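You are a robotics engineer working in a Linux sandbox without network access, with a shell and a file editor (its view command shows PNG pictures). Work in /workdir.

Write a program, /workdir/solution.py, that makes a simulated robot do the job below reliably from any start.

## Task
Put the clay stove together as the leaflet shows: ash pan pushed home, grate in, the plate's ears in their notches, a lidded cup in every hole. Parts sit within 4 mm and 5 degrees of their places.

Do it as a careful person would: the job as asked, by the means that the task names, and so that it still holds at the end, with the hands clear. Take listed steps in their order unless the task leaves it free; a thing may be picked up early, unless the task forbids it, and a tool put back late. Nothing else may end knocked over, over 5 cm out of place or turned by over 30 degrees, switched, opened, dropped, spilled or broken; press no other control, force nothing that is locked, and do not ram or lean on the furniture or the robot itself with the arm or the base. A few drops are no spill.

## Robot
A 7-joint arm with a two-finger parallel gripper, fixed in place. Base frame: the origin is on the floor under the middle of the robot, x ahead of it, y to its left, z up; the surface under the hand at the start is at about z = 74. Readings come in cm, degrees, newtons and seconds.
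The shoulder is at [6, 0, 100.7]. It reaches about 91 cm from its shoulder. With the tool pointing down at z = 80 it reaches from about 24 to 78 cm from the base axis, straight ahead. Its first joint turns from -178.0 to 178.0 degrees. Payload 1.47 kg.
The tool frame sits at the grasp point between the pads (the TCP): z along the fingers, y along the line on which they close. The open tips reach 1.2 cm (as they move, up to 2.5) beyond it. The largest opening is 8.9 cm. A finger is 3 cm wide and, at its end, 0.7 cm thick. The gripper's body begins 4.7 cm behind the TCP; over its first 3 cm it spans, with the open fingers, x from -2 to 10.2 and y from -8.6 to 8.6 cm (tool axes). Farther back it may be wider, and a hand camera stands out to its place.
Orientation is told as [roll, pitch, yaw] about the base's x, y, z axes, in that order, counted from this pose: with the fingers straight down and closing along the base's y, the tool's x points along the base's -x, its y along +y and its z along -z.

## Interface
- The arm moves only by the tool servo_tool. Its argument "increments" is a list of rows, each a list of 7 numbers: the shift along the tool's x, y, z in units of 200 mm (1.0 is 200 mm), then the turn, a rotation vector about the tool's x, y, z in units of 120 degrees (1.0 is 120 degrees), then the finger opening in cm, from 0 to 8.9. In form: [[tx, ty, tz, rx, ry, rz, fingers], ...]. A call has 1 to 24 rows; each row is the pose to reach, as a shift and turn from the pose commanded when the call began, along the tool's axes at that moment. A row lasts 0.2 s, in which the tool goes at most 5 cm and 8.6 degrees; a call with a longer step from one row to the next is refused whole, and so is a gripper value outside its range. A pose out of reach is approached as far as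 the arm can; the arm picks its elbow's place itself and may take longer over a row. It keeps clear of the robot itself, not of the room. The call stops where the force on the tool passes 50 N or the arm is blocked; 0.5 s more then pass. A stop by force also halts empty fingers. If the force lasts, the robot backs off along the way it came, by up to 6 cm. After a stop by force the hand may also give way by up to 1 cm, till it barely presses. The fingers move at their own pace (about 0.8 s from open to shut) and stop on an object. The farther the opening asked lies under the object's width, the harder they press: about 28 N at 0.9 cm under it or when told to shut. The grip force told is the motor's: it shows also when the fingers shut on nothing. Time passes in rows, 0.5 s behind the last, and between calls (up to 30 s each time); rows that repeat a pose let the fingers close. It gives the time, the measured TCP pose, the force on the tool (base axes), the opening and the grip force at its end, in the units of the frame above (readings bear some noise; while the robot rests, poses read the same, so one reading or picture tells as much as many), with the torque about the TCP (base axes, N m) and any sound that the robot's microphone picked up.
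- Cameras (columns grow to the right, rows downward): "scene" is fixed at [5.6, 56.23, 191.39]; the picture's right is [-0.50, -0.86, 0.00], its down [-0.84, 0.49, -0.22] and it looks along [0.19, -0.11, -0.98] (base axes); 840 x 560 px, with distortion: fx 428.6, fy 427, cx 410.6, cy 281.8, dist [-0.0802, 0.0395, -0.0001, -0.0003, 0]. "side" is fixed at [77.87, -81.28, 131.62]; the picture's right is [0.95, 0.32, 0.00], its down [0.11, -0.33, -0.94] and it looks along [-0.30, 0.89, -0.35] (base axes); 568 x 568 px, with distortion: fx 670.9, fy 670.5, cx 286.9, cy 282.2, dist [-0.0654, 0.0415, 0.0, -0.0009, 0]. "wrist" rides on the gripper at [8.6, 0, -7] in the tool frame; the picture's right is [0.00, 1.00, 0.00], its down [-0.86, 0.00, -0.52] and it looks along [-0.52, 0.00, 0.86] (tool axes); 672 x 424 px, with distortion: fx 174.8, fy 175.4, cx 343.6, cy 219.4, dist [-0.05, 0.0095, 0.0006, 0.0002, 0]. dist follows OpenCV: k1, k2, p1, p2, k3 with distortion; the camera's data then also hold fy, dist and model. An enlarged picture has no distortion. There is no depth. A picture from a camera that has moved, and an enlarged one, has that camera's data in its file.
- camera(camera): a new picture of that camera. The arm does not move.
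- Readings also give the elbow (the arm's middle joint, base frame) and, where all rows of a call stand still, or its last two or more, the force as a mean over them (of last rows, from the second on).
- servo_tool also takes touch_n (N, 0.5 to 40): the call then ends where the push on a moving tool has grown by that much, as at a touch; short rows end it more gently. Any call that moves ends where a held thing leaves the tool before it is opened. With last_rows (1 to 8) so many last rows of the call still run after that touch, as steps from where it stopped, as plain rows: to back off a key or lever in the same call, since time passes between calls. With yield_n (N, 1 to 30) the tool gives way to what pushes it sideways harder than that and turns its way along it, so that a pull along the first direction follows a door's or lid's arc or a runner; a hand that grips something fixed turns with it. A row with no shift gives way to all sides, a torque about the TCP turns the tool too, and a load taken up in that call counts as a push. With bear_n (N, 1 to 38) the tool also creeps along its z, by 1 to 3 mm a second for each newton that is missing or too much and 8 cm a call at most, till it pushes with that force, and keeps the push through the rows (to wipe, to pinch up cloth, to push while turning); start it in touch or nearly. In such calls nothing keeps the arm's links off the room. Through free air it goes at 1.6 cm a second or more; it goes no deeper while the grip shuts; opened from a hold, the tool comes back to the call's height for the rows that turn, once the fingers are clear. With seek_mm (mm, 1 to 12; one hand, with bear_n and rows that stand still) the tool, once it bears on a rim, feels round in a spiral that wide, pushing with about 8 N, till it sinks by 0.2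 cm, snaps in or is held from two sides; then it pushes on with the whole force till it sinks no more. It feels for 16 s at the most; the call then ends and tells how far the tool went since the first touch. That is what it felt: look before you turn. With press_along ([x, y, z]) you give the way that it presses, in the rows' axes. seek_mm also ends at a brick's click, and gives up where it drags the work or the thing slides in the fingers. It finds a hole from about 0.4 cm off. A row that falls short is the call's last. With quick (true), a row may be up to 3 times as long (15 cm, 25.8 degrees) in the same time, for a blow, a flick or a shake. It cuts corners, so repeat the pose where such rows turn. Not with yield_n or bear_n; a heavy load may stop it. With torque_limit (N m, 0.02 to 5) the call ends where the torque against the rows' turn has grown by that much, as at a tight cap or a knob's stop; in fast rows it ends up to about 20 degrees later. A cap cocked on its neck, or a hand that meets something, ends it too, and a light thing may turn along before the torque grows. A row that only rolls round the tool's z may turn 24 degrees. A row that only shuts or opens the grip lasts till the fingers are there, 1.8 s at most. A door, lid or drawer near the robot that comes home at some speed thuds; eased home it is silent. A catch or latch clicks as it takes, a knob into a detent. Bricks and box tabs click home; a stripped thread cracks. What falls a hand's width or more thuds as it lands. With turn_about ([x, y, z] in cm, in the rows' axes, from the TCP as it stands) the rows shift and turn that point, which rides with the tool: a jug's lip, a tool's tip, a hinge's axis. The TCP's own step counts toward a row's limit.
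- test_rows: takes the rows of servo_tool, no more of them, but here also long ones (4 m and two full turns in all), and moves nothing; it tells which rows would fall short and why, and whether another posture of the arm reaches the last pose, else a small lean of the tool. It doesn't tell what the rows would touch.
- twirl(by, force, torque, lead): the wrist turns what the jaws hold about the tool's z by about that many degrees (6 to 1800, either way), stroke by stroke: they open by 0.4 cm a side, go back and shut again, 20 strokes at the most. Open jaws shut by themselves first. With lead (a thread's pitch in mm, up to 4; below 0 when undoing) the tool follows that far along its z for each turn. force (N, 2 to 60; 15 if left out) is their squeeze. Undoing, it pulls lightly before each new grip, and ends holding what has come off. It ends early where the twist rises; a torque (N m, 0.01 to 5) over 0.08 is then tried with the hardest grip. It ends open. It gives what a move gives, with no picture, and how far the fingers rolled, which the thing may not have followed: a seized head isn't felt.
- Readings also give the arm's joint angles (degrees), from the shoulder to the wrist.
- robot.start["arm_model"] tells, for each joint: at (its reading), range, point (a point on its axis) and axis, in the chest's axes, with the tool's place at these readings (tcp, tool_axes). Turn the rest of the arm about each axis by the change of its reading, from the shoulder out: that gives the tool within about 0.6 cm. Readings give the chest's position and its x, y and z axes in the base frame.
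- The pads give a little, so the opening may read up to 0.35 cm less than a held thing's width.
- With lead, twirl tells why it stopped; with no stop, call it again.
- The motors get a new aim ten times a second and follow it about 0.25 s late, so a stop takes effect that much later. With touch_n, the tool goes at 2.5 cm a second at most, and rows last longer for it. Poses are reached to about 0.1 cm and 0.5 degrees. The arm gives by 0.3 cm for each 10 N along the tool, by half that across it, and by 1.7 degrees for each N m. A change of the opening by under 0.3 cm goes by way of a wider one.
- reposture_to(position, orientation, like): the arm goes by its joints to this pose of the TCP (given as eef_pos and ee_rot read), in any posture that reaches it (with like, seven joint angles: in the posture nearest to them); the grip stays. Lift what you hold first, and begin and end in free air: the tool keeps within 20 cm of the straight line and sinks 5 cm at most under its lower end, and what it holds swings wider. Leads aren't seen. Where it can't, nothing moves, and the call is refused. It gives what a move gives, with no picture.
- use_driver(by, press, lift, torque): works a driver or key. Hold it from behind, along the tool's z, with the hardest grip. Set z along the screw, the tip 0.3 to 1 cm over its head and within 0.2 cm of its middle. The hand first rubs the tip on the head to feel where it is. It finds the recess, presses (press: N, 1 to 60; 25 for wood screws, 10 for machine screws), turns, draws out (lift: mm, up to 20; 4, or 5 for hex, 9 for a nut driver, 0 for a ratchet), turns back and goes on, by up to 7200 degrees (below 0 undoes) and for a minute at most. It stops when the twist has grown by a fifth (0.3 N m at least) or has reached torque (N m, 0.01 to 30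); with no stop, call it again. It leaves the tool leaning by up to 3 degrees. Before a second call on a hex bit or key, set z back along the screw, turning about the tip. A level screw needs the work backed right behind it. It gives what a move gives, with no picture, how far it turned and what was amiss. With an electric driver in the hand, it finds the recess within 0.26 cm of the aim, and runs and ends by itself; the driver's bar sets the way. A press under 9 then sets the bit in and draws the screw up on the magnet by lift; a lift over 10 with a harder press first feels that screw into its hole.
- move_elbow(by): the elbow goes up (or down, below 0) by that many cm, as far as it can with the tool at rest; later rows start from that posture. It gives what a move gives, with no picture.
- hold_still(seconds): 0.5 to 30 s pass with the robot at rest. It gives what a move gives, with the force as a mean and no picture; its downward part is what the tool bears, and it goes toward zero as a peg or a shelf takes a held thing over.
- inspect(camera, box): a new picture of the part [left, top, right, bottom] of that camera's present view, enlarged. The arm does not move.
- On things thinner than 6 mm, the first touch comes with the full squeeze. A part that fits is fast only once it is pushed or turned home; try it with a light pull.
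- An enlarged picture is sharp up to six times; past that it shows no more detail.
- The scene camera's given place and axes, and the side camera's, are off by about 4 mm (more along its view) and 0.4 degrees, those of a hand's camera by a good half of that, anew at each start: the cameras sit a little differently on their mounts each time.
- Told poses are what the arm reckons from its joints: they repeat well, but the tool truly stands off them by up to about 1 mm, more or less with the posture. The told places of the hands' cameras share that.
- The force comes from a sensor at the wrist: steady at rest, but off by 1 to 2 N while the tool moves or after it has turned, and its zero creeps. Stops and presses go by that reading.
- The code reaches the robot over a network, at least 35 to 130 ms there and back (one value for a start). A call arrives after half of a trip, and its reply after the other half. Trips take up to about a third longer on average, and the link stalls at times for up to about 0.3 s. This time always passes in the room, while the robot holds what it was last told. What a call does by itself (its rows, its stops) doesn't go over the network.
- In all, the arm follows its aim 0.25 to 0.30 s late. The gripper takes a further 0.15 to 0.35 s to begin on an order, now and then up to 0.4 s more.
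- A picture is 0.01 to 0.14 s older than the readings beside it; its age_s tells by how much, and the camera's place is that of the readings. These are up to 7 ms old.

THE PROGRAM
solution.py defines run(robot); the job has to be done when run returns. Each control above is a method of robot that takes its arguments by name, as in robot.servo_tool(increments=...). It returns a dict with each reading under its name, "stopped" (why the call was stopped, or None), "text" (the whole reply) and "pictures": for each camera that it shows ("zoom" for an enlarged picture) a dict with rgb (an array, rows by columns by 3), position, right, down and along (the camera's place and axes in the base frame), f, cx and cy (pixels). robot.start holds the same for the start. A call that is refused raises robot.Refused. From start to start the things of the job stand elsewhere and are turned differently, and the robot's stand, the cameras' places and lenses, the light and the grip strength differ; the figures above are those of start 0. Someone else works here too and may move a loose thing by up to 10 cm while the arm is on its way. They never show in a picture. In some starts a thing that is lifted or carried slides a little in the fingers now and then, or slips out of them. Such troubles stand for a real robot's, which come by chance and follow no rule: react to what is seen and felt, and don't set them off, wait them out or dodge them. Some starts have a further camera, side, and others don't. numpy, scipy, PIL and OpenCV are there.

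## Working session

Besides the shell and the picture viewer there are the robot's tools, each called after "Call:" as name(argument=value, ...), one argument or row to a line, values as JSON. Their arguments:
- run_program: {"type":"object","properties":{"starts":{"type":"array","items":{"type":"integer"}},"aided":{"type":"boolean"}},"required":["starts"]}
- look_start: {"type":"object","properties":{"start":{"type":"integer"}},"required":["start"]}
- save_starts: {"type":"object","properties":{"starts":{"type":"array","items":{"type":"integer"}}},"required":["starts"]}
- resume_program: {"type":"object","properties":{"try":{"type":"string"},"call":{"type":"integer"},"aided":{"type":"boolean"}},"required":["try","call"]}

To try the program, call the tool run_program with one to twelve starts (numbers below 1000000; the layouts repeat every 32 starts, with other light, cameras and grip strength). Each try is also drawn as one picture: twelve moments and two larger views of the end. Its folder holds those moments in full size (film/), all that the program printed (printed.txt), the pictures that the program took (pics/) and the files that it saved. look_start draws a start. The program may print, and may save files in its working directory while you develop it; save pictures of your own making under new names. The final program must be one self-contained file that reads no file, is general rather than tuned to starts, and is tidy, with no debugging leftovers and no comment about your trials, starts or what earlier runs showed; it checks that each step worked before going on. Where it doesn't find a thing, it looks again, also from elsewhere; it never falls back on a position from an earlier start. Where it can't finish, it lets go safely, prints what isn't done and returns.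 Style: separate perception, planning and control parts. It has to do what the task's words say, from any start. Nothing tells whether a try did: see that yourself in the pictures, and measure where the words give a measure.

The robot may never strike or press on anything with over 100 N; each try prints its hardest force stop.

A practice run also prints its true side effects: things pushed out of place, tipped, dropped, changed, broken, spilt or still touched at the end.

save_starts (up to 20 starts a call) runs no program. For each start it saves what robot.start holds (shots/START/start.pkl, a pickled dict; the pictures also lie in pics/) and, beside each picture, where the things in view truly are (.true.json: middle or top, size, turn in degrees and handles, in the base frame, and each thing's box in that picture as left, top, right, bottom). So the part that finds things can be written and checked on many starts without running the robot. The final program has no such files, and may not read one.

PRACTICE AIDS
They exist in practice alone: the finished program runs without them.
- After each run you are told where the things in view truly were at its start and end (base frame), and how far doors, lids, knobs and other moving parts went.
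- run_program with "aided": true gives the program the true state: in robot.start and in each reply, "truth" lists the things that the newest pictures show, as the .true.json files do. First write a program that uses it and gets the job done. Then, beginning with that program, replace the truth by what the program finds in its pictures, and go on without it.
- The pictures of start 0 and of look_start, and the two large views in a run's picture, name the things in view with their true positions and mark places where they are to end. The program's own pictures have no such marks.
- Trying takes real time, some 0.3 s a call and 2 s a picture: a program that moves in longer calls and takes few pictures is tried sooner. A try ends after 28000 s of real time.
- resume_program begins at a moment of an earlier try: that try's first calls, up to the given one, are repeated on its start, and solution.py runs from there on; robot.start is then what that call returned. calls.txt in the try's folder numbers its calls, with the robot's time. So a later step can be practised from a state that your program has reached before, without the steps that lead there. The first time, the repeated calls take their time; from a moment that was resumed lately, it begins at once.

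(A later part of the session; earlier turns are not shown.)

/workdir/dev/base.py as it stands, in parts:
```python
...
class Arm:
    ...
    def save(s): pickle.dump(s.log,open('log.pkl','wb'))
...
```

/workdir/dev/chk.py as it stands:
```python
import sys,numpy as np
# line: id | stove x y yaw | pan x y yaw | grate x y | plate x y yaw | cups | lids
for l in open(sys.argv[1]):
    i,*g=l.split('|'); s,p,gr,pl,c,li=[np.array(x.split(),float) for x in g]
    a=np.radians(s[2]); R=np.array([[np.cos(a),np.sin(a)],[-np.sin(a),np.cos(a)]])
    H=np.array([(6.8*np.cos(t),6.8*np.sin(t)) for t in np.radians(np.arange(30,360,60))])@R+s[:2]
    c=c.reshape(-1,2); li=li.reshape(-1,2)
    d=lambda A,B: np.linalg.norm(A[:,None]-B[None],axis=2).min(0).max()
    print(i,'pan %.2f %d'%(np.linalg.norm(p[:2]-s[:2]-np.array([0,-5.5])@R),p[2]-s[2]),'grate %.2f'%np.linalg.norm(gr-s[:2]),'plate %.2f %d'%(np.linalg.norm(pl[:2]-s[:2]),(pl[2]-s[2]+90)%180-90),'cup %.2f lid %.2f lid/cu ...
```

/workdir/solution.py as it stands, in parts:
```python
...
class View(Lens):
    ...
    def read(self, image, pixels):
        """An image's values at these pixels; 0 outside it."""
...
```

Call:
run_program(
  starts=[5024,5025,5026,5027,5028,5029,5030,5031,5032,5036,5038,5039],
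  aided=false,
)

```text
start 5024: the program ran to its end; ended at 667 s after 429 calls; force stops 0; side effects: none; picture: runs/043_start5024/film.png
truly, at the start (base frame, cm): clay stove middle [31.8, 46.0, 79.3], turned -45.0 degrees; ash pan middle [-6.6, 62.9, 75.6], turned 21.0 degrees; fire grate middle [7.6, 44.5, 75.7], turned -43.0 degrees; mould plate middle [16.4, 69.9, 76.2], turned -45.0 degrees; clay cake cup middle [63.6, 29.2, 75.2], turned 45.0 degrees; clay cup lid middle [47.4, 57.7, 75.7], turned -153.0 degrees; clay cake cup middle [52.1, 27.5, 75.2], turned -113.0 degrees; clay cup lid middle [40.0, 18.3, 75.7], turned -142.0 degrees; clay cake cup middle [47.7, 12.0, 75.2], turned 48.0 degrees; clay cup lid middle [44.5, 4.1, 75.7], turned 48.0 degrees; clay cake cup middle [43.3, 33.6, 75.2], turned -26.0 degrees; clay cup lid middle [35.8, 11.5, 75.7], turned -136.0 degrees; clay cake cup middle [57.3, 3.6, 75.2], turned 49.0 degrees; clay cup lid middle [18.6, 33.4, 75.7], turned -90.0 degrees; clay cake cup middle [56.0, 18.3, 75.2], turned -65.0 degrees; clay cup lid middle [29.6, 22.6, 75.7], turned -123.0 degrees
truly, at the end (base frame, cm): clay stove middle [31.8, 46.0, 79.3], turned -45.0 degrees; ash pan middle [27.9, 42.1, 76.2], turned -45.0 degrees; fire grate middle [31.9, 46.1, 80.7], turned -74.0 degrees; mould plate middle [31.9, 45.9, 85.9], turned -45.0 degrees; clay cake cup middle [38.4, 44.2, 85.1], turned 120.0 degrees; clay cup lid middle [36.8, 50.9, 87.4], turned 151.0 degrees; clay cake cup middle [30.1, 52.6, 85.1], turned -29.0 degrees; clay cup lid middle [25.3, 47.7, 87.4], turned -108.0 degrees; clay cake cup middle [33.7, 39.4, 85.1], turned 93.0 degrees; clay cup lid middle [27.1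, 41.2, 87.4], turned 99.0 degrees; clay cake cup middle [36.7, 50.8, 85.1], turned 50.0 degrees; clay cup lid middle [33.8, 39.4, 87.4], turned -106.0 degrees; clay cake cup middle [27.1, 41.2, 85.1], turned 154.0 degrees; clay cup lid middle [38.4, 44.1, 87.4], turned -108.0 degrees; clay cake cup middle [25.3, 47.8, 85.1], turned -35.0 degrees; clay cup lid middle [30.0, 52.6, 87.4], turned -106.0 degrees
lids: the arm did not arrive: stopped in row 9: the held thing left the tool
The stove is put together.

start 5025: the program ran to its end; ended at 626 s after 384 calls; force stops 0; side effects: none; picture: runs/043_start5025/film.png
truly, at the start (base frame, cm): clay stove middle [31.8, 46.0, 79.3], turned -45.0 degrees; ash pan middle [-6.6, 65.4, 75.6], turned 40.0 degrees; fire grate middle [9.6, 43.8, 75.7], turned -48.0 degrees; mould plate middle [20.9, 78.8, 76.2], turned -4.0 degrees; clay cake cup middle [42.7, 18.2, 75.2], turned -45.0 degrees; clay cup lid middle [21.8, 27.8, 75.7], turned -128.0 degrees; clay cake cup middle [58.2, 33.0, 75.2], turned 50.0 degrees; clay cup lid middle [65.2, 21.8, 75.7], turned 103.0 degrees; clay cake cup middle [50.1, 37.9, 75.2], turned 60.0 degrees; clay cup lid middle [59.8, 11.9, 75.7], turned -78.0 degrees; clay cake cup middle [50.6, -1.2, 75.2], turned -135.0 degrees; clay cup lid middle [43.0, 29.8, 75.7], turned -148.0 degrees; clay cake cup middle [53.3, 24.5, 75.2], turned -67.0 degrees; clay cup lid middle [34.0, 23.9, 75.7], turned 77.0 degrees; clay cake cup middle [77.7, 23.7, 75.2], turned -123.0 degrees; clay cup lid middle [39.2, 9.5, 75.7], turned -17.0 degrees
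truly, at the end (base frame, cm): clay stove middle [31.8, 46.0, 79.3], turned -45.0 degrees; ash pan middle [28.0, 42.0, 76.2], turned -45.0 degrees; fire grate middle [31.8, 46.0, 80.7], turned -78.0 degrees; mould plate middle [31.8, 45.9, 85.9], turned -45.0 degrees; clay cake cup middle [25.4, 47.8, 85.1], turned -14.0 degrees; clay cup lid middle [30.2, 52.5, 87.4], turned 151.0 degrees; clay cake cup middle [38.4, 44.2, 85.1], turned 125.0 degrees; clay cup lid middle [33.7, 39.4, 87.4], turned 129.0 degrees; clay cake cup middle [30.2, 52.6, 85.1], turned -165.0 degrees; clay cup lid middle [26.9, 41.2, 87.4], turned -33.0 degrees; clay cake cup middle [27.0, 41.2, 85.1], turned -15.0 degrees; clay cup lid middle [36.7, 50.8, 87.4], turned -59.0 degrees; clay cake cup middle [33.6, 39.4, 85.1], turned -37.0 degrees; clay cup lid middle [38.5, 44.2, 87.4], turned 92.0 degrees; clay cake cup middle [36.7, 50.8, 85.1], turned -93.0 degrees; clay cup lid middle [25.4, 47.8, 87.4], turned 29.0 degrees
The stove is put together.

start 5026: the program ran to its end; ended at 632 s after 386 calls; force stops 0; side effects: none; picture: runs/043_start5026/film.png
truly, at the start (base frame, cm): clay stove middle [50.0, 20.0, 79.3], turned -90.0 degrees; ash pan middle [32.9, 62.3, 75.6], turned -37.0 degrees; fire grate middle [33.2, 42.0, 75.7], turned -79.0 degrees; mould plate middle [61.7, 52.5, 76.2], turned -146.0 degrees; clay cake cup middle [61.6, -3.1, 75.2], turned -172.0 degrees; clay cup lid middle [30.7, 27.5, 75.7], turned -5.0 degrees; clay cake cup middle [59.8, -15.2, 75.2], turned 60.0 degrees; clay cup lid middle [32.0, 4.9, 75.7], turned 70.0 degrees; clay cake cup middle [58.0, -29.0, 75.2], turned 152.0 degrees; clay cup lid middle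 [36.8, -29.4, 75.7], turned 118.0 degrees; clay cake cup middle [49.2, -11.4, 75.2], turned 139.0 degrees; clay cup lid middle [31.9, -19.0, 75.7], turned -30.0 degrees; clay cake cup middle [40.4, -10.3, 75.2], turned -104.0 degrees; clay cup lid middle [31.2, -4.9, 75.7], turned -98.0 degrees; clay cake cup middle [45.6, -25.8, 75.2], turned -20.0 degrees; clay cup lid middle [41.8, 3.4, 75.7], turned -1.0 degrees
truly, at the end (base frame, cm): clay stove middle [50.0, 20.0, 79.3], turned -90.0 degrees; ash pan middle [44.5, 19.9, 76.2], turned -90.0 degrees; fire grate middle [50.0, 20.0, 80.7], turned -108.0 degrees; mould plate middle [50.0, 19.9, 85.9], turned -90.0 degrees; clay cake cup middle [56.8, 19.9, 85.1], turned -141.0 degrees; clay cup lid middle [53.3, 25.8, 87.4], turned -18.0 degrees; clay cake cup middle [46.6, 25.9, 85.1], turned 70.0 degrees; clay cup lid middle [53.4, 14.0, 87.4], turned 86.0 degrees; clay cake cup middle [43.1, 20.0, 85.1], turned -103.0 degrees; clay cup lid middle [43.0, 20.0, 87.4], turned -166.0 degrees; clay cake cup middle [53.3, 25.8, 85.1], turned -131.0 degrees; clay cup lid middle [46.4, 14.0, 87.4], turned 29.0 degrees; clay cake cup middle [53.4, 14.0, 85.1], turned -30.0 degrees; clay cup lid middle [46.6, 25.9, 87.4], turned -50.0 degrees; clay cake cup middle [46.6, 14.0, 85.1], turned 25.0 degrees; clay cup lid middle [56.7, 19.9, 87.4], turned 101.0 degrees
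The stove is put together.

start 5027: the program ran to its end; ended at 670 s after 428 calls; force stops 0; side effects: none; picture: runs/043_start5027/film.png
truly, at the start (base frame, cm): clay stove middle [33.4, 53.0, 79.3], turned -48.0 degrees; ash pan middle [-8.9, 67.7, 75.6], turned -141.0 degrees; fire grate middle [6.8, 46.3, 75.7], turned -138.0 degrees; mould plate middle [12.8, 78.7, 76.2], turned 28.0 degrees; clay cake cup middle [62.9, 11.2, 75.2], turned -97.0 degrees; clay cup lid middle [41.9, 30.3, 75.7], turned -111.0 degrees; clay cake cup middle [62.0, 37.0, 75.2], turned -168.0 degrees; clay cup lid middle [19.4, 41.3, 75.7], turned 32.0 degrees; clay cake cup middle [58.7, 20.5, 75.2], turned 135.0 degrees; clay cup lid middle [46.3, 16.9, 75.7], turned 151.0 degrees; clay cake cup middle [49.8, 43.3, 75.2], turned -16.0 degrees; clay cup lid middle [24.7, 27.2, 75.7], turned -124.0 degrees; clay cake cup middle [51.0, 25.0, 75.2], turned 164.0 degrees; clay cup lid middle [33.6, 20.4, 75.7], turned -44.0 degrees; clay cake cup middle [52.7, 8.6, 75.2], turned 9.0 degrees; clay cup lid middle [40.0, 10.9, 75.7], turned 42.0 degrees
truly, at the end (base frame, cm): clay stove middle [33.4, 53.0, 79.3], turned -48.0 degrees; ash pan middle [29.2, 49.4, 76.2], turned -48.0 degrees; fire grate middle [33.4, 53.0, 80.7], turned -159.0 degrees; mould plate middle [33.4, 53.1, 85.9], turned -48.0 degrees; clay cake cup middle [28.3, 48.7, 85.1], turned 5.0 degrees; clay cup lid middle [32.1, 59.9, 87.4], turned -84.0 degrees; clay cake cup middle [39.9, 51.0, 85.1], turned -126.0 degrees; clay cup lid middle [38.5, 57.5, 87.4], turned 19.0 degrees; clay cake cup middle [27.0, 55.3, 85.1], turned 162.0 degrees; clay cup lid middle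 [34.7, 46.4, 87.4], turned -179.0 degrees; clay cake cup middle [38.5, 57.5, 85.1], turned 11.0 degrees; clay cup lid middle [39.9, 50.9, 87.4], turned -123.0 degrees; clay cake cup middle [32.0, 59.8, 85.1], turned -79.0 degrees; clay cup lid middle [27.0, 55.3, 87.4], turned -17.0 degrees; clay cake cup middle [34.8, 46.4, 85.1], turned 51.0 degrees; clay cup lid middle [28.3, 48.7, 87.4], turned 85.0 degrees
The stove is put together.

start 5028: the program ran to its end; ended at 614 s after 397 calls; force stops 0; side effects: none; picture: runs/043_start5028/film.png
truly, at the start (base frame, cm): clay stove middle [31.8, 46.0, 79.3], turned -45.0 degrees; ash pan middle [-5.5, 64.7, 75.6], turned -139.0 degrees; fire grate middle [8.6, 49.0, 75.7], turned -69.0 degrees; mould plate middle [16.8, 75.1, 76.2], turned 139.0 degrees; clay cake cup middle [63.0, 24.0, 75.2], turned -69.0 degrees; clay cup lid middle [32.8, 13.4, 75.7], turned -63.0 degrees; clay cake cup middle [57.6, 33.2, 75.2], turned -121.0 degrees; clay cup lid middle [61.6, 2.5, 75.7], turned -66.0 degrees; clay cake cup middle [47.9, 35.5, 75.2], turned 62.0 degrees; clay cup lid middle [30.1, 24.2, 75.7], turned 143.0 degrees; clay cake cup middle [39.9, 19.4, 75.2], turned 49.0 degrees; clay cup lid middle [14.9, 35.5, 75.7], turned 22.0 degrees; clay cake cup middle [53.6, 20.5, 75.2], turned -34.0 degrees; clay cup lid middle [48.5, 9.6, 75.7], turned -138.0 degrees; clay cake cup middle [58.7, 11.6, 75.2], turned -133.0 degrees; clay cup lid middle [50.9, 0.4, 75.7], turned -39.0 degrees
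truly, at the end (base frame, cm): clay stove middle [31.8, 46.0, 79.3], turned -45.0 degrees; ash pan middle [27.9, 42.1, 76.2], turned -45.0 degrees; fire grate middle [31.8, 45.9, 80.7], turned -100.0 degrees; mould plate middle [31.8, 45.9, 85.9], turned 135.0 degrees; clay cake cup middle [33.5, 39.3, 85.1], turned -40.0 degrees; clay cup lid middle [38.4, 44.1, 87.4], turned -34.0 degrees; clay cake cup middle [38.5, 44.1, 85.1], turned -61.0 degrees; clay cup lid middle [27.0, 41.0, 87.4], turned -6.0 degrees; clay cake cup middle [36.6, 50.7, 85.1], turned 92.0 degrees; clay cup lid middle [30.0, 52.5, 87.4], turned 159.0 degrees; clay cake cup middle [30.1, 52.5, 85.1], turned 154.0 degrees; clay cup lid middle [36.5, 50.6, 87.4], turned -17.0 degrees; clay cake cup middle [25.2, 47.7, 85.1], turned -3.0 degrees; clay cup lid middle [25.2, 47.7, 87.4], turned -90.0 degrees; clay cake cup middle [27.0, 41.0, 85.1], turned -43.0 degrees; clay cup lid middle [33.6, 39.3, 87.4], turned 20.0 degrees
The stove is put together.

start 5029: the program ran to its end; ended at 607 s after 391 calls; force stops 0; side effects: none; picture: runs/043_start5029/film.png
truly, at the start (base frame, cm): clay stove middle [55.0, 0.0, 79.3], turned -90.0 degrees; ash pan middle [37.0, 39.7, 75.6], turned -12.0 degrees; fire grate middle [36.7, 14.7, 75.7], turned -94.0 degrees; mould plate middle [59.2, 42.6, 76.2], turned -85.0 degrees; clay cake cup middle [63.4, -20.2, 75.2], turned -62.0 degrees; clay cup lid middle [45.4, -17.8, 75.7], turned -18.0 degrees; clay cake cup middle [64.9, -31.8, 75.2], turned 3.0 degrees; clay cup lid middle [43.5, -25.5, 75.7], turned -90.0 degrees; clay cake cup middle [61.0, -44.5, 75.2], turned -53.0 degrees; clay cup lid middle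 [54.3, -25.3, 75.7], turned -101.0 degrees; clay cake cup middle [42.5, -49.3, 75.2], turned -13.0 degrees; clay cup lid middle [33.2, -29.4, 75.7], turned -63.0 degrees; clay cake cup middle [51.1, -46.0, 75.2], turned -175.0 degrees; clay cup lid middle [35.6, 0.1, 75.7], turned -76.0 degrees; clay cake cup middle [50.6, -35.9, 75.2], turned -4.0 degrees; clay cup lid middle [40.9, -37.6, 75.7], turned -96.0 degrees
truly, at the end (base frame, cm): clay stove middle [55.0, 0.0, 79.3], turned -90.0 degrees; ash pan middle [49.5, -0.1, 76.2], turned -90.0 degrees; fire grate middle [55.1, 0.1, 80.7], turned -124.0 degrees; mould plate middle [55.0, 0.1, 85.9], turned -90.0 degrees; clay cake cup middle [61.8, 0.1, 85.1], turned -46.0 degrees; clay cup lid middle [61.8, 0.1, 87.4], turned 0.0 degrees; clay cake cup middle [58.5, -5.7, 85.1], turned 92.0 degrees; clay cup lid middle [51.7, -5.9, 87.4], turned -61.0 degrees; clay cake cup middle [51.7, -5.8, 85.1], turned -24.0 degrees; clay cup lid middle [58.5, -5.6, 87.4], turned -73.0 degrees; clay cake cup middle [48.3, 0.1, 85.1], turned -28.0 degrees; clay cup lid middle [51.7, 6.0, 87.4], turned -13.0 degrees; clay cake cup middle [51.7, 6.0, 85.1], turned -129.0 degrees; clay cup lid middle [58.4, 5.9, 87.4], turned -17.0 degrees; clay cake cup middle [58.5, 5.9, 85.1], turned -18.0 degrees; clay cup lid middle [48.2, 0.1, 87.4], turned -49.0 degrees
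The stove is put together.

start 5030: the program ran to its end; ended at 703 s after 424 calls; force stops 0; side effects: none; picture: runs/043_start5030/film.png
truly, at the start (base frame, cm): clay stove middle [31.7, 53.7, 79.3], turned -45.0 degrees; ash pan middle [-4.1, 71.1, 75.6], turned -138.0 degrees; fire grate middle [10.3, 48.6, 75.7], turned -42.0 degrees; mould plate middle [17.5, 81.4, 76.2], turned -142.0 degrees; clay cake cup middle [47.1, 44.8, 75.2], turned 22.0 degrees; clay cup lid middle [53.0, 36.0, 75.7], turned 131.0 degrees; clay cake cup middle [71.8, 29.3, 75.2], turned 84.0 degrees; clay cup lid middle [26.5, 33.5, 75.7], turned 109.0 degrees; clay cake cup middle [61.0, 22.6, 75.2], turned -106.0 degrees; clay cup lid middle [55.3, 11.9, 75.7], turned -152.0 degrees; clay cake cup middle [40.8, 31.8, 75.2], turned 84.0 degrees; clay cup lid middle [20.5, 39.8, 75.7], turned 45.0 degrees; clay cake cup middle [50.8, 27.3, 75.2], turned -35.0 degrees; clay cup lid middle [30.2, 24.5, 75.7], turned -17.0 degrees; clay cake cup middle [63.7, 34.3, 75.2], turned -139.0 degrees; clay cup lid middle [41.2, 19.1, 75.7], turned -126.0 degrees
truly, at the end (base frame, cm): clay stove middle [31.7, 53.7, 79.3], turned -45.0 degrees; ash pan middle [27.7, 49.8, 76.2], turned -44.0 degrees; fire grate middle [31.7, 53.7, 80.7], turned -73.0 degrees; mould plate middle [31.7, 53.7, 85.9], turned 135.0 degrees; clay cake cup middle [36.5, 58.4, 85.1], turned 66.0 degrees; clay cup lid middle [29.9, 60.2, 87.4], turned 163.0 degrees; clay cake cup middle [38.3, 52.0, 85.1], turned 175.0 degrees; clay cup lid middle [36.4, 58.3, 87.4], turned 108.0 degrees; clay cake cup middle [27.0, 48.9, 85.1], turned -16.0 degrees; clay cup lid middle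 [27.0, 48.8, 87.4], turned -92.0 degrees; clay cake cup middle [29.9, 60.3, 85.1], turned 159.0 degrees; clay cup lid middle [33.5, 47.0, 87.4], turned 32.0 degrees; clay cake cup middle [25.1, 55.3, 85.1], turned -19.0 degrees; clay cup lid middle [38.2, 51.9, 87.4], turned -2.0 degrees; clay cake cup middle [33.5, 47.1, 85.1], turned -108.0 degrees; clay cup lid middle [25.1, 55.2, 87.4], turned -81.0 degrees
ash pan: the ash pan does not stand as expected
The stove is put together.

start 5031: the program ran to its end; ended at 656 s after 424 calls; force stops 0; side effects: none; picture: runs/043_start5031/film.png
truly, at the start (base frame, cm): clay stove middle [42.4, 49.5, 79.3], turned -45.0 degrees; ash pan middle [3.1, 72.9, 75.6], turned -128.0 degrees; fire grate middle [12.4, 48.0, 75.7], turned 47.0 degrees; mould plate middle [30.7, 78.3, 76.2], turned 40.0 degrees; clay cake cup middle [61.9, 39.5, 75.2], turned -85.0 degrees; clay cup lid middle [34.2, 30.7, 75.7], turned -42.0 degrees; clay cake cup middle [72.2, 34.4, 75.2], turned -39.0 degrees; clay cup lid middle [52.1, 21.9, 75.7], turned -52.0 degrees; clay cake cup middle [60.7, 26.0, 75.2], turned -176.0 degrees; clay cup lid middle [62.2, 10.3, 75.7], turned -155.0 degrees; clay cake cup middle [54.5, 32.9, 75.2], turned 86.0 degrees; clay cup lid middle [22.7, 39.9, 75.7], turned 79.0 degrees; clay cake cup middle [73.9, 19.6, 75.2], turned -42.0 degrees; clay cup lid middle [47.5, 13.9, 75.7], turned -103.0 degrees; clay cake cup middle [37.6, 22.2, 75.2], turned 65.0 degrees; clay cup lid middle [58.7, 1.2, 75.7], turned -31.0 degrees
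truly, at the end (base frame, cm): clay stove middle [42.4, 49.5, 79.3], turned -45.0 degrees; ash pan middle [38.5, 45.6, 76.2], turned -45.0 degrees; fire grate middle [42.5, 49.5, 80.7], turned 16.0 degrees; mould plate middle [42.4, 49.5, 85.9], turned -45.0 degrees; clay cake cup middle [49.1, 47.8, 85.1], turned -11.0 degrees; clay cup lid middle [47.3, 54.4, 87.4], turned -6.0 degrees; clay cake cup middle [47.3, 54.3, 85.1], turned -11.0 degrees; clay cup lid middle [49.1, 47.8, 87.4], turned -38.0 degrees; clay cake cup middle [44.2, 43.0, 85.1], turned -147.0 degrees; clay cup lid middle [44.3, 43.1, 87.4], turned -125.0 degrees; clay cake cup middle [40.7, 56.1, 85.1], turned 146.0 degrees; clay cup lid middle [40.7, 56.1, 87.4], turned 69.0 degrees; clay cake cup middle [37.6, 44.8, 85.1], turned 62.0 degrees; clay cup lid middle [35.8, 51.3, 87.4], turned -55.0 degrees; clay cake cup middle [35.9, 51.3, 85.1], turned 80.0 degrees; clay cup lid middle [37.6, 44.7, 87.4], turned 26.0 degrees
The stove is put together.

start 5032: the program ran to its end; ended at 641 s after 420 calls; force stops 0; side effects: none; picture: runs/043_start5032/film.png
truly, at the start (base frame, cm): clay stove middle [51.6, -33.0, 79.3], turned -141.0 degrees; ash pan middle [70.2, 7.5, 75.6], turned -34.0 degrees; fire grate middle [56.2, -5.9, 75.7], turned -140.0 degrees; mould plate middle [87.3, -15.2, 76.2], turned -87.0 degrees; clay cake cup middle [47.1, -54.9, 75.2], turned -159.0 degrees; clay cup lid middle [28.4, -45.1, 75.7], turned -136.0 degrees; clay cake cup middle [36.5, -63.1, 75.2], turned -38.0 degrees; clay cup lid middle [17.6, -41.4, 75.7], turned -155.0 degrees; clay cake cup middle [20.2, -70.8, 75.2], turned 103.0 degrees; clay cup lid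 middle [36.6, -23.2, 75.7], turned -46.0 degrees; clay cake cup middle [29.8, -28.9, 75.2], turned -148.0 degrees; clay cup lid middle [37.3, -47.3, 75.7], turned -69.0 degrees; clay cake cup middle [7.8, -47.4, 75.2], turned 138.0 degrees; clay cup lid middle [12.6, -54.4, 75.7], turned 176.0 degrees; clay cake cup middle [22.9, -61.5, 75.2], turned -39.0 degrees; clay cup lid middle [21.1, -50.4, 75.7], turned -126.0 degrees
truly, at the end (base frame, cm): clay stove middle [51.6, -33.0, 79.3], turned -141.0 degrees; ash pan middle [48.1, -28.7, 76.2], turned -140.0 degrees; fire grate middle [51.7, -33.1, 80.7], turned -175.0 degrees; mould plate middle [51.7, -33.1, 85.9], turned -141.0 degrees; clay cake cup middle [55.9, -38.4, 85.1], turned -149.0 degrees; clay cup lid middle [58.4, -31.9, 87.4], turned -110.0 degrees; clay cake cup middle [54.0, -26.8, 85.1], turned -14.0 degrees; clay cup lid middle [54.0, -26.8, 87.4], turned -115.0 degrees; clay cake cup middle [49.2, -39.6, 85.1], turned -162.0 degrees; clay cup lid middle [49.2, -39.6, 87.4], turned -54.0 degrees; clay cake cup middle [58.4, -32.0, 85.1], turned -19.0 degrees; clay cup lid middle [55.9, -38.4, 87.4], turned -14.0 degrees; clay cake cup middle [47.5, -27.9, 85.1], turned -108.0 degrees; clay cup lid middle [47.5, -27.9, 87.4], turned -137.0 degrees; clay cake cup middle [45.0, -34.3, 85.1], turned 7.0 degrees; clay cup lid middle [45.0, -34.3, 87.4], turned -86.0 degrees
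cups: the arm did not arrive: stopped in row 9: the held thing left the tool
The stove is put together.

start 5036: the program ran to its end; ended at 712 s after 436 calls; force stops 0; side effects: none; picture: runs/043_start5036/film.png
truly, at the start (base frame, cm): clay stove middle [38.0, 48.4, 79.3], turned -47.0 degrees; ash pan middle [-3.0, 75.2, 75.6], turned -131.0 degrees; fire grate middle [10.0, 58.2, 75.7], turned 132.0 degrees; mould plate middle [24.9, 76.5, 76.2], turned 39.0 degrees; clay cake cup middle [31.1, 28.9, 75.2], turned -62.0 degrees; clay cup lid middle [41.6, 14.1, 75.7], turned -122.0 degrees; clay cake cup middle [57.1, 39.5, 75.2], turned -168.0 degrees; clay cup lid middle [67.9, 31.6, 75.7], turned 151.0 degrees; clay cake cup middle [69.1, 4.2, 75.2], turned -49.0 degrees; clay cup lid middle [73.2, 11.5, 75.7], turned 78.0 degrees; clay cake cup middle [46.7, 25.9, 75.2], turned 164.0 degrees; clay cup lid middle [18.0, 40.8, 75.7], turned 22.0 degrees; clay cake cup middle [34.9, 21.2, 75.2], turned 53.0 degrees; clay cup lid middle [50.6, 11.3, 75.7], turned 54.0 degrees; clay cake cup middle [61.4, 18.4, 75.2], turned -54.0 degrees; clay cup lid middle [60.5, -0.5, 75.7], turned -167.0 degrees
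truly, at the end (base frame, cm): clay stove middle [38.0, 48.4, 79.3], turned -47.0 degrees; ash pan middle [33.9, 44.7, 76.2], turned -47.0 degrees; fire grate middle [38.0, 48.5, 80.7], turned 100.0 degrees; mould plate middle [38.0, 48.5, 85.9], turned -47.0 degrees; clay cake cup middle [31.6, 50.6, 85.1], turned 173.0 degrees; clay cup lid middle [44.6, 46.6, 87.4], turned -94.0 degrees; clay cake cup middle [43.0, 53.2, 85.1], turned -153.0 degrees; clay cup lid middle [36.6, 55.0, 87.4], turned 178.0 degrees; clay cake cup middle [33.0, 43.9, 85.1], turned 54.0 degrees; clay cup lid middle [39.5, 41.8, 87.4], turned 117.0 degrees; clay cake cup middle [36.5, 55.1, 85.1], turned 132.0 degrees; clay cup lid middle [43.0, 53.1, 87.4], turned 11.0 degrees; clay cake cup middle [44.6, 46.6, 85.1], turned 113.0 degrees; clay cup lid middle [31.5, 50.6, 87.4], turned 108.0 degrees; clay cake cup middle [39.5, 41.8, 85.1], turned -14.0 degrees; clay cup lid middle [33.0, 43.9, 87.4], turned -110.0 degrees
mould plate: the mould plate does not stand as expected
The stove is put together.

start 5038: the program ran to its end; ended at 607 s after 392 calls; force stops 0; side effects: none; picture: runs/043_start5038/film.png
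truly, at the start (base frame, cm): clay stove middle [36.5, 48.5, 79.3], turned -41.0 degrees; ash pan middle [-1.1, 67.0, 75.6], turned 37.0 degrees; fire grate middle [13.2, 46.1, 75.7], turned -49.0 degrees; mould plate middle [24.1, 78.0, 76.2], turned 149.0 degrees; clay cake cup middle [66.3, 14.1, 75.2], turned 156.0 degrees; clay cup lid middle [52.3, 27.6, 75.7], turned 134.0 degrees; clay cake cup middle [56.3, 41.3, 75.2], turned 121.0 degrees; clay cup lid middle [23.3, 33.8, 75.7], turned 160.0 degrees; clay cake cup middle [72.3, 24.1, 75.2], turned 175.0 degrees; clay cup lid middle [43.7, 25.6, 75.7], turned -133.0 degrees; clay cake cup middle [50.0, 35.6, 75.2], turned -40.0 degrees; clay cup lid middle [29.9, 26.0, 75.7], turned -41.0 degrees; clay cake cup middle [60.2, 29.9, 75.2], turned -40.0 degrees; clay cup lid middle [37.9, 17.7, 75.7], turned -7.0 degrees; clay cake cup middle [56.8, 4.5, 75.2], turned 120.0 degrees; clay cup lid middle [53.5, 17.8, 75.7], turned 150.0 degrees
truly, at the end (base frame, cm): clay stove middle [36.5, 48.5, 79.3], turned -41.0 degrees; ash pan middle [32.8, 44.4, 76.2], turned -40.0 degrees; fire grate middle [36.5, 48.5, 80.7], turned -76.0 degrees; mould plate middle [36.6, 48.5, 85.9], turned 140.0 degrees; clay cake cup middle [38.9, 42.1, 85.1], turned -155.0 degrees; clay cup lid middle [29.9, 49.7, 87.4], turned 169.0 degrees; clay cake cup middle [34.4, 54.9, 85.1], turned -129.0 degrees; clay cup lid middle [41.0, 53.7, 87.4], turned 111.0 degrees; clay cake cup middle [29.9, 49.7, 85.1], turned -156.0 degrees; clay cup lid middle [43.3, 47.3, 87.4], turned -116.0 degrees; clay cake cup middle [41.1, 53.7, 85.1], turned 23.0 degrees; clay cup lid middle [34.4, 55.0, 87.4], turned -21.0 degrees; clay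 cake cup middle [43.3, 47.3, 85.1], turned 39.0 degrees; clay cup lid middle [38.9, 42.0, 87.4], turned 12.0 degrees; clay cake cup middle [32.3, 43.4, 85.1], turned -131.0 degrees; clay cup lid middle [32.2, 43.3, 87.4], turned -175.0 degrees
The stove is put together.

start 5039: the program ran to its end; ended at 617 s after 394 calls; force stops 0; side effects: none; picture: runs/043_start5039/film.png
truly, at the start (base frame, cm): clay stove middle [35.4, 49.5, 79.3], turned -45.0 degrees; ash pan middle [-1.1, 60.7, 75.6], turned 46.0 degrees; fire grate middle [12.1, 47.5, 75.7], turned -52.0 degrees; mould plate middle [11.5, 79.9, 76.2], turned 27.0 degrees; clay cake cup middle [44.7, 22.9, 75.2], turned 60.0 degrees; clay cup lid middle [31.3, 24.1, 75.7], turned -38.0 degrees; clay cake cup middle [59.3, 35.0, 75.2], turned -21.0 degrees; clay cup lid middle [74.3, 21.6, 75.7], turned -37.0 degrees; clay cake cup middle [67.1, 29.4, 75.2], turned -35.0 degrees; clay cup lid middle [51.6, 17.0, 75.7], turned -45.0 degrees; clay cake cup middle [46.6, 34.7, 75.2], turned -99.0 degrees; clay cup lid middle [19.4, 37.2, 75.7], turned -59.0 degrees; clay cake cup middle [52.4, 26.4, 75.2], turned 128.0 degrees; clay cup lid middle [37.8, 17.8, 75.7], turned 63.0 degrees; clay cake cup middle [61.2, 17.6, 75.2], turned -140.0 degrees; clay cup lid middle [54.6, 6.7, 75.7], turned 68.0 degrees
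truly, at the end (base frame, cm): clay stove middle [35.4, 49.5, 79.3], turned -45.0 degrees; ash pan middle [31.4, 45.7, 76.2], turned -45.0 degrees; fire grate middle [35.4, 49.6, 80.7], turned -82.0 degrees; mould plate middle [35.3, 49.6, 85.9], turned -45.0 degrees; clay cake cup middle [41.9, 47.8, 85.1], turned 132.0 degrees; clay cup lid middle [33.6, 56.2, 87.4], turned -21.0 degrees; clay cake cup middle [33.6, 56.2, 85.1], turned 54.0 degrees; clay cup lid middle [28.7, 51.3, 87.4], turned 20.0 degrees; clay cake cup middle [37.0, 43.0, 85.1], turned 17.0 degrees; clay cup lid middle [37.1, 43.0, 87.4], turned -13.0 degrees; clay cake cup middle [40.1, 54.4, 85.1], turned -9.0 degrees; clay cup lid middle [40.1, 54.3, 87.4], turned -96.0 degrees; clay cake cup middle [28.7, 51.4, 85.1], turned 139.0 degrees; clay cup lid middle [41.9, 47.7, 87.4], turned 89.0 degrees; clay cake cup middle [30.5, 44.8, 85.1], turned -50.0 degrees; clay cup lid middle [30.6, 44.9, 87.4], turned 127.0 degrees
The stove is put together.
```

```bash
cd /workdir; cat > /tmp/r043.txt <<'EOF'
5024|31.8 46 -45|27.9 42.1 -45|31.9 46.1|31.9 45.9 -45|38.4 44.2 30.1 52.6 33.7 39.4 36.7 50.8 27.1 41.2 25.3 47.8|36.8 50.9 25.3 47.7 27.1 41.2 33.8 39.4 38.4 44.1 30 52.6
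5025|31.8 46 -45|28 42 -45|31.8 46|31.8 45.9 -45|25.4 47.8 38.4 44.2 30.2 52.6 27 41.2 33.6 39.4 36.7 50.8|30.2 52.5 33.7 39.4 26.9 41.2 36.7 50.8 38.5 44.2 25.4 47.8
5026|50 20 -90|44.5 19.9 -90|50 20|50 19.9 -90|56.8 19.9 46.6 25.9 43.1 20 53.3 25.8 53.4 14 46.6 14|53.3 25.8 53.4 14 43 20 46.4 14 46.6 25.9 56.7 19.9
5027|33.4 53 -48|29.2 49.4 -48|33.4 53|33.4 53.1 -48|28.3 48.7 39.9 51 27 55.3 38.5 57.5 32 59.8 34.8 46.4|32.1 59.9 38.5 57.5 34.7 46.4 39.9 50.9 27 55.3 28.3 48.7
5028|31.8 46 -45|27.9 42.1 -45|31.8 45.9|31.8 45.9 135|33.5 39.3 38.5 44.1 36.6 50.7 30.1 52.5 25.2 47.7 27 41|38.4 44.1 27 41 30 52.5 36.5 50.6 25.2 47.7 33.6 39.3
5029|55 0 -90|49.5 -.1 -90|55.1 .1|55 .1 -90|61.8 .1 58.5 -5.7 51.7 -5.8 48.3 .1 51.7 6 58.5 5.9|61.8 .1 51.7 -5.9 58.5 -5.6 51.7 6 58.4 5.9 48.2 .1
5030|31.7 53.7 -45|27.7 49.8 -44|31.7 53.7|31.7 53.7 135|36.5 58.4 38.3 52 27 48.9 29.9 60.3 25.1 55.3 33.5 47.1|29.9 60.2 36.4 58.3 27 48.8 33.5 47 38.2 51.9 25.1 55.2
5031|42.4 49.5 -45|38.5 45.6 -45|42.5 49.5|42.4 49.5 -45|49.1 47.8 47.3 54.3 44.2 43 40.7 56.1 37.6 44.8 35.9 51.3|47.3 54.4 49.1 47.8 44.3 43.1 40.7 56.1 35.8 51.3 37.6 44.7
5032|51.6 -33 -141|48.1 -28.7 -140|51.7 -33.1|51.7 -33.1 -141|55.9 -38.4 54 -26.8 49.2 -39.6 58.4 -32 47.5 -27.9 45 -34.3|58.4 -31.9 54 -26.8 49.2 -39.6 55.9 -38.4 47.5 -27.9 45 -34.3
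5036|38 48.4 -47|33.9 44.7 -47|38 48.5|38 48.5 -47|31.6 50.6 43 53.2 33 43.9 36.5 55.1 44.6 46.6 39.5 41.8|44.6 46.6 36.6 55 39.5 41.8 43 53.1 31.5 50.6 33 43.9
5038|36.5 48.5 -41|32.8 44.4 -40|36.5 48.5|36.6 48.5 140|38.9 42.1 34.4 54.9 29.9 49.7 41.1 53.7 43.3 47.3 32.3 43.4|29.9 49.7 41 53.7 43.3 47.3 34.4 55 38.9 42 32.2 43.3
5039|35.4 49.5 -45|31.4 45.7 -45|35.4 49.6|35.3 49.6 -45|41.9 47.8 33.6 56.2 37 43 40.1 54.4 28.7 51.4 30.5 44.8|33.6 56.2 28.7 51.3 37.1 43 40.1 54.3 41.9 47.7 30.6 44.9
EOF
python3 dev/chk.py /tmp/r043.txt
python3 - <<'EOF'
from PIL import Image
import glob
ds=sorted(glob.glob('/workdir/runs/043_*'))
M=Image.new('RGB',(4*450,3*300))
for i,d in enumerate(ds):
    f=sorted(glob.glob(d+'/film/11_*'))[0]
    M.paste(Image.open(f).convert('RGB').resize((450,300)),(i%4*450,i//4*300))
M.save('/workdir/view/end043.png')
EOF
python3 - <<'EOF'
import ast,re
src=open('/workdir/solution.py').read(); t=ast.parse(src)
names=set()
for n in ast.walk(t):
    if isinstance(n,(ast.FunctionDef,ast.ClassDef)): names.add(n.name)
    if isinstance(n,(ast.Import,ast.ImportFrom)): names|={a.asname or a.name for a in n.names}
for n in t.body:
    if isinstance(n,ast.Assign): names|={x.id for g in n.targets for x in ast.walk(g) if isinstance(x,ast.Name)}
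print('unused:',[n for n in names if len(re.findall(r'\b'+n+r'\b',src))<2])
EOF
grep -n -i 'trial\|earlier run\|start [0-9]\|todo\|print(' solution.py; sed -n 1,30p solution.py; cmp solution.py runs/043_start5039/solution.py && echo same
```

```text
5024 pan 0.02 0 grate 0.14 plate 0.14 0 cup 0.14 lid 0.24 lid/cup 0.14
5025 pan 0.14 0 grate 0.00 plate 0.10 0 cup 0.17 lid 0.17 lid/cup 0.10
5026 pan 0.10 0 grate 0.00 plate 0.10 0 cup 0.13 lid 0.23 lid/cup 0.20
5027 pan 0.14 0 grate 0.00 plate 0.10 0 cup 0.25 lid 0.27 lid/cup 0.14
5028 pan 0.02 0 grate 0.10 plate 0.10 0 cup 0.19 lid 0.23 lid/cup 0.14
5029 pan 0.10 0 grate 0.14 plate 0.10 0 cup 0.21 lid 0.31 lid/cup 0.10
5030 pan 0.11 1 grate 0.00 plate 0.00 0 cup 0.16 lid 0.26 lid/cup 0.14
5031 pan 0.02 0 grate 0.10 plate 0.00 0 cup 0.14 lid 0.22 lid/cup 0.14
5032 pan 0.05 1 grate 0.14 plate 0.14 0 cup 0.26 lid 0.26 lid/cup 0.10
5036 pan 0.09 0 grate 0.10 plate 0.10 0 cup 0.24 lid 0.21 lid/cup 0.14
5038 pan 0.10 1 grate 0.00 plate 0.10 1 cup 0.26 lid 0.20 lid/cup 0.14
5039 pan 0.14 0 grate 0.10 plate 0.14 0 cup 0.19 lid 0.21 lid/cup 0.14
unused: []
1838:                print(f"{name}: {setback}")
1848:        print("Not done: " + ", ".join(name for name, _ in steps) if steps else "The stove is put together.")
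"""Puts the clay stove together: ash pan, grate, mould plate, six cups, six lids.

Lengths are in cm and angles in degrees; poses are 4 x 4 matrices in the base frame.
The file has five parts: shapes, perception, planning, control and the job itself.
"""
from collections import Counter
from dataclasses import dataclass, replace
from functools import cached_property, lru_cache, partial
from itertools import combinations, product

import cv2
import numpy as np
from scipy import ndimage
from scipy.optimize import differential_evolution, least_squares
from scipy.spatial.transform import Rotation, Slerp

# ======================================================================================
# Shapes: poses, the hand and the parts
# ======================================================================================

TABLE_Z = 74.0
SHOULDER = np.array([6.0, 0.0, 100.7])
FINGERS_DOWN = np.diag([-1.0, 1.0, -1.0])
inverse = np.linalg.inv


class Setback(Exception):
    """A step did not work out and has to be taken up again."""


same
```

View /workdir/view/end043.png

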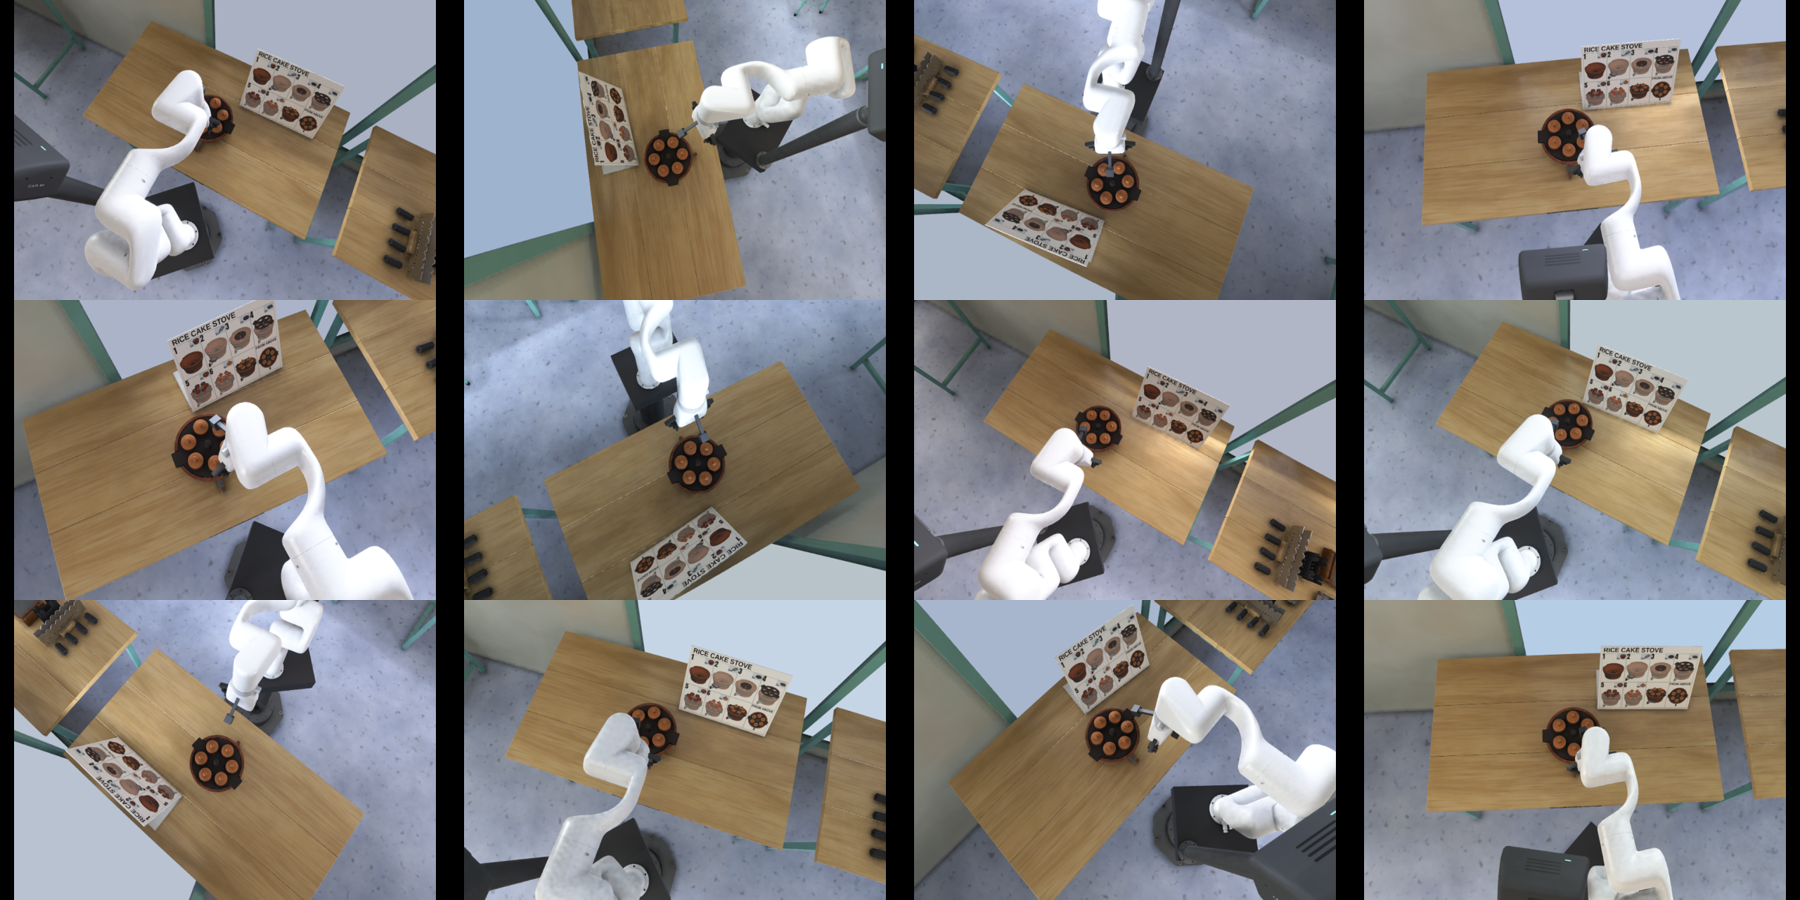

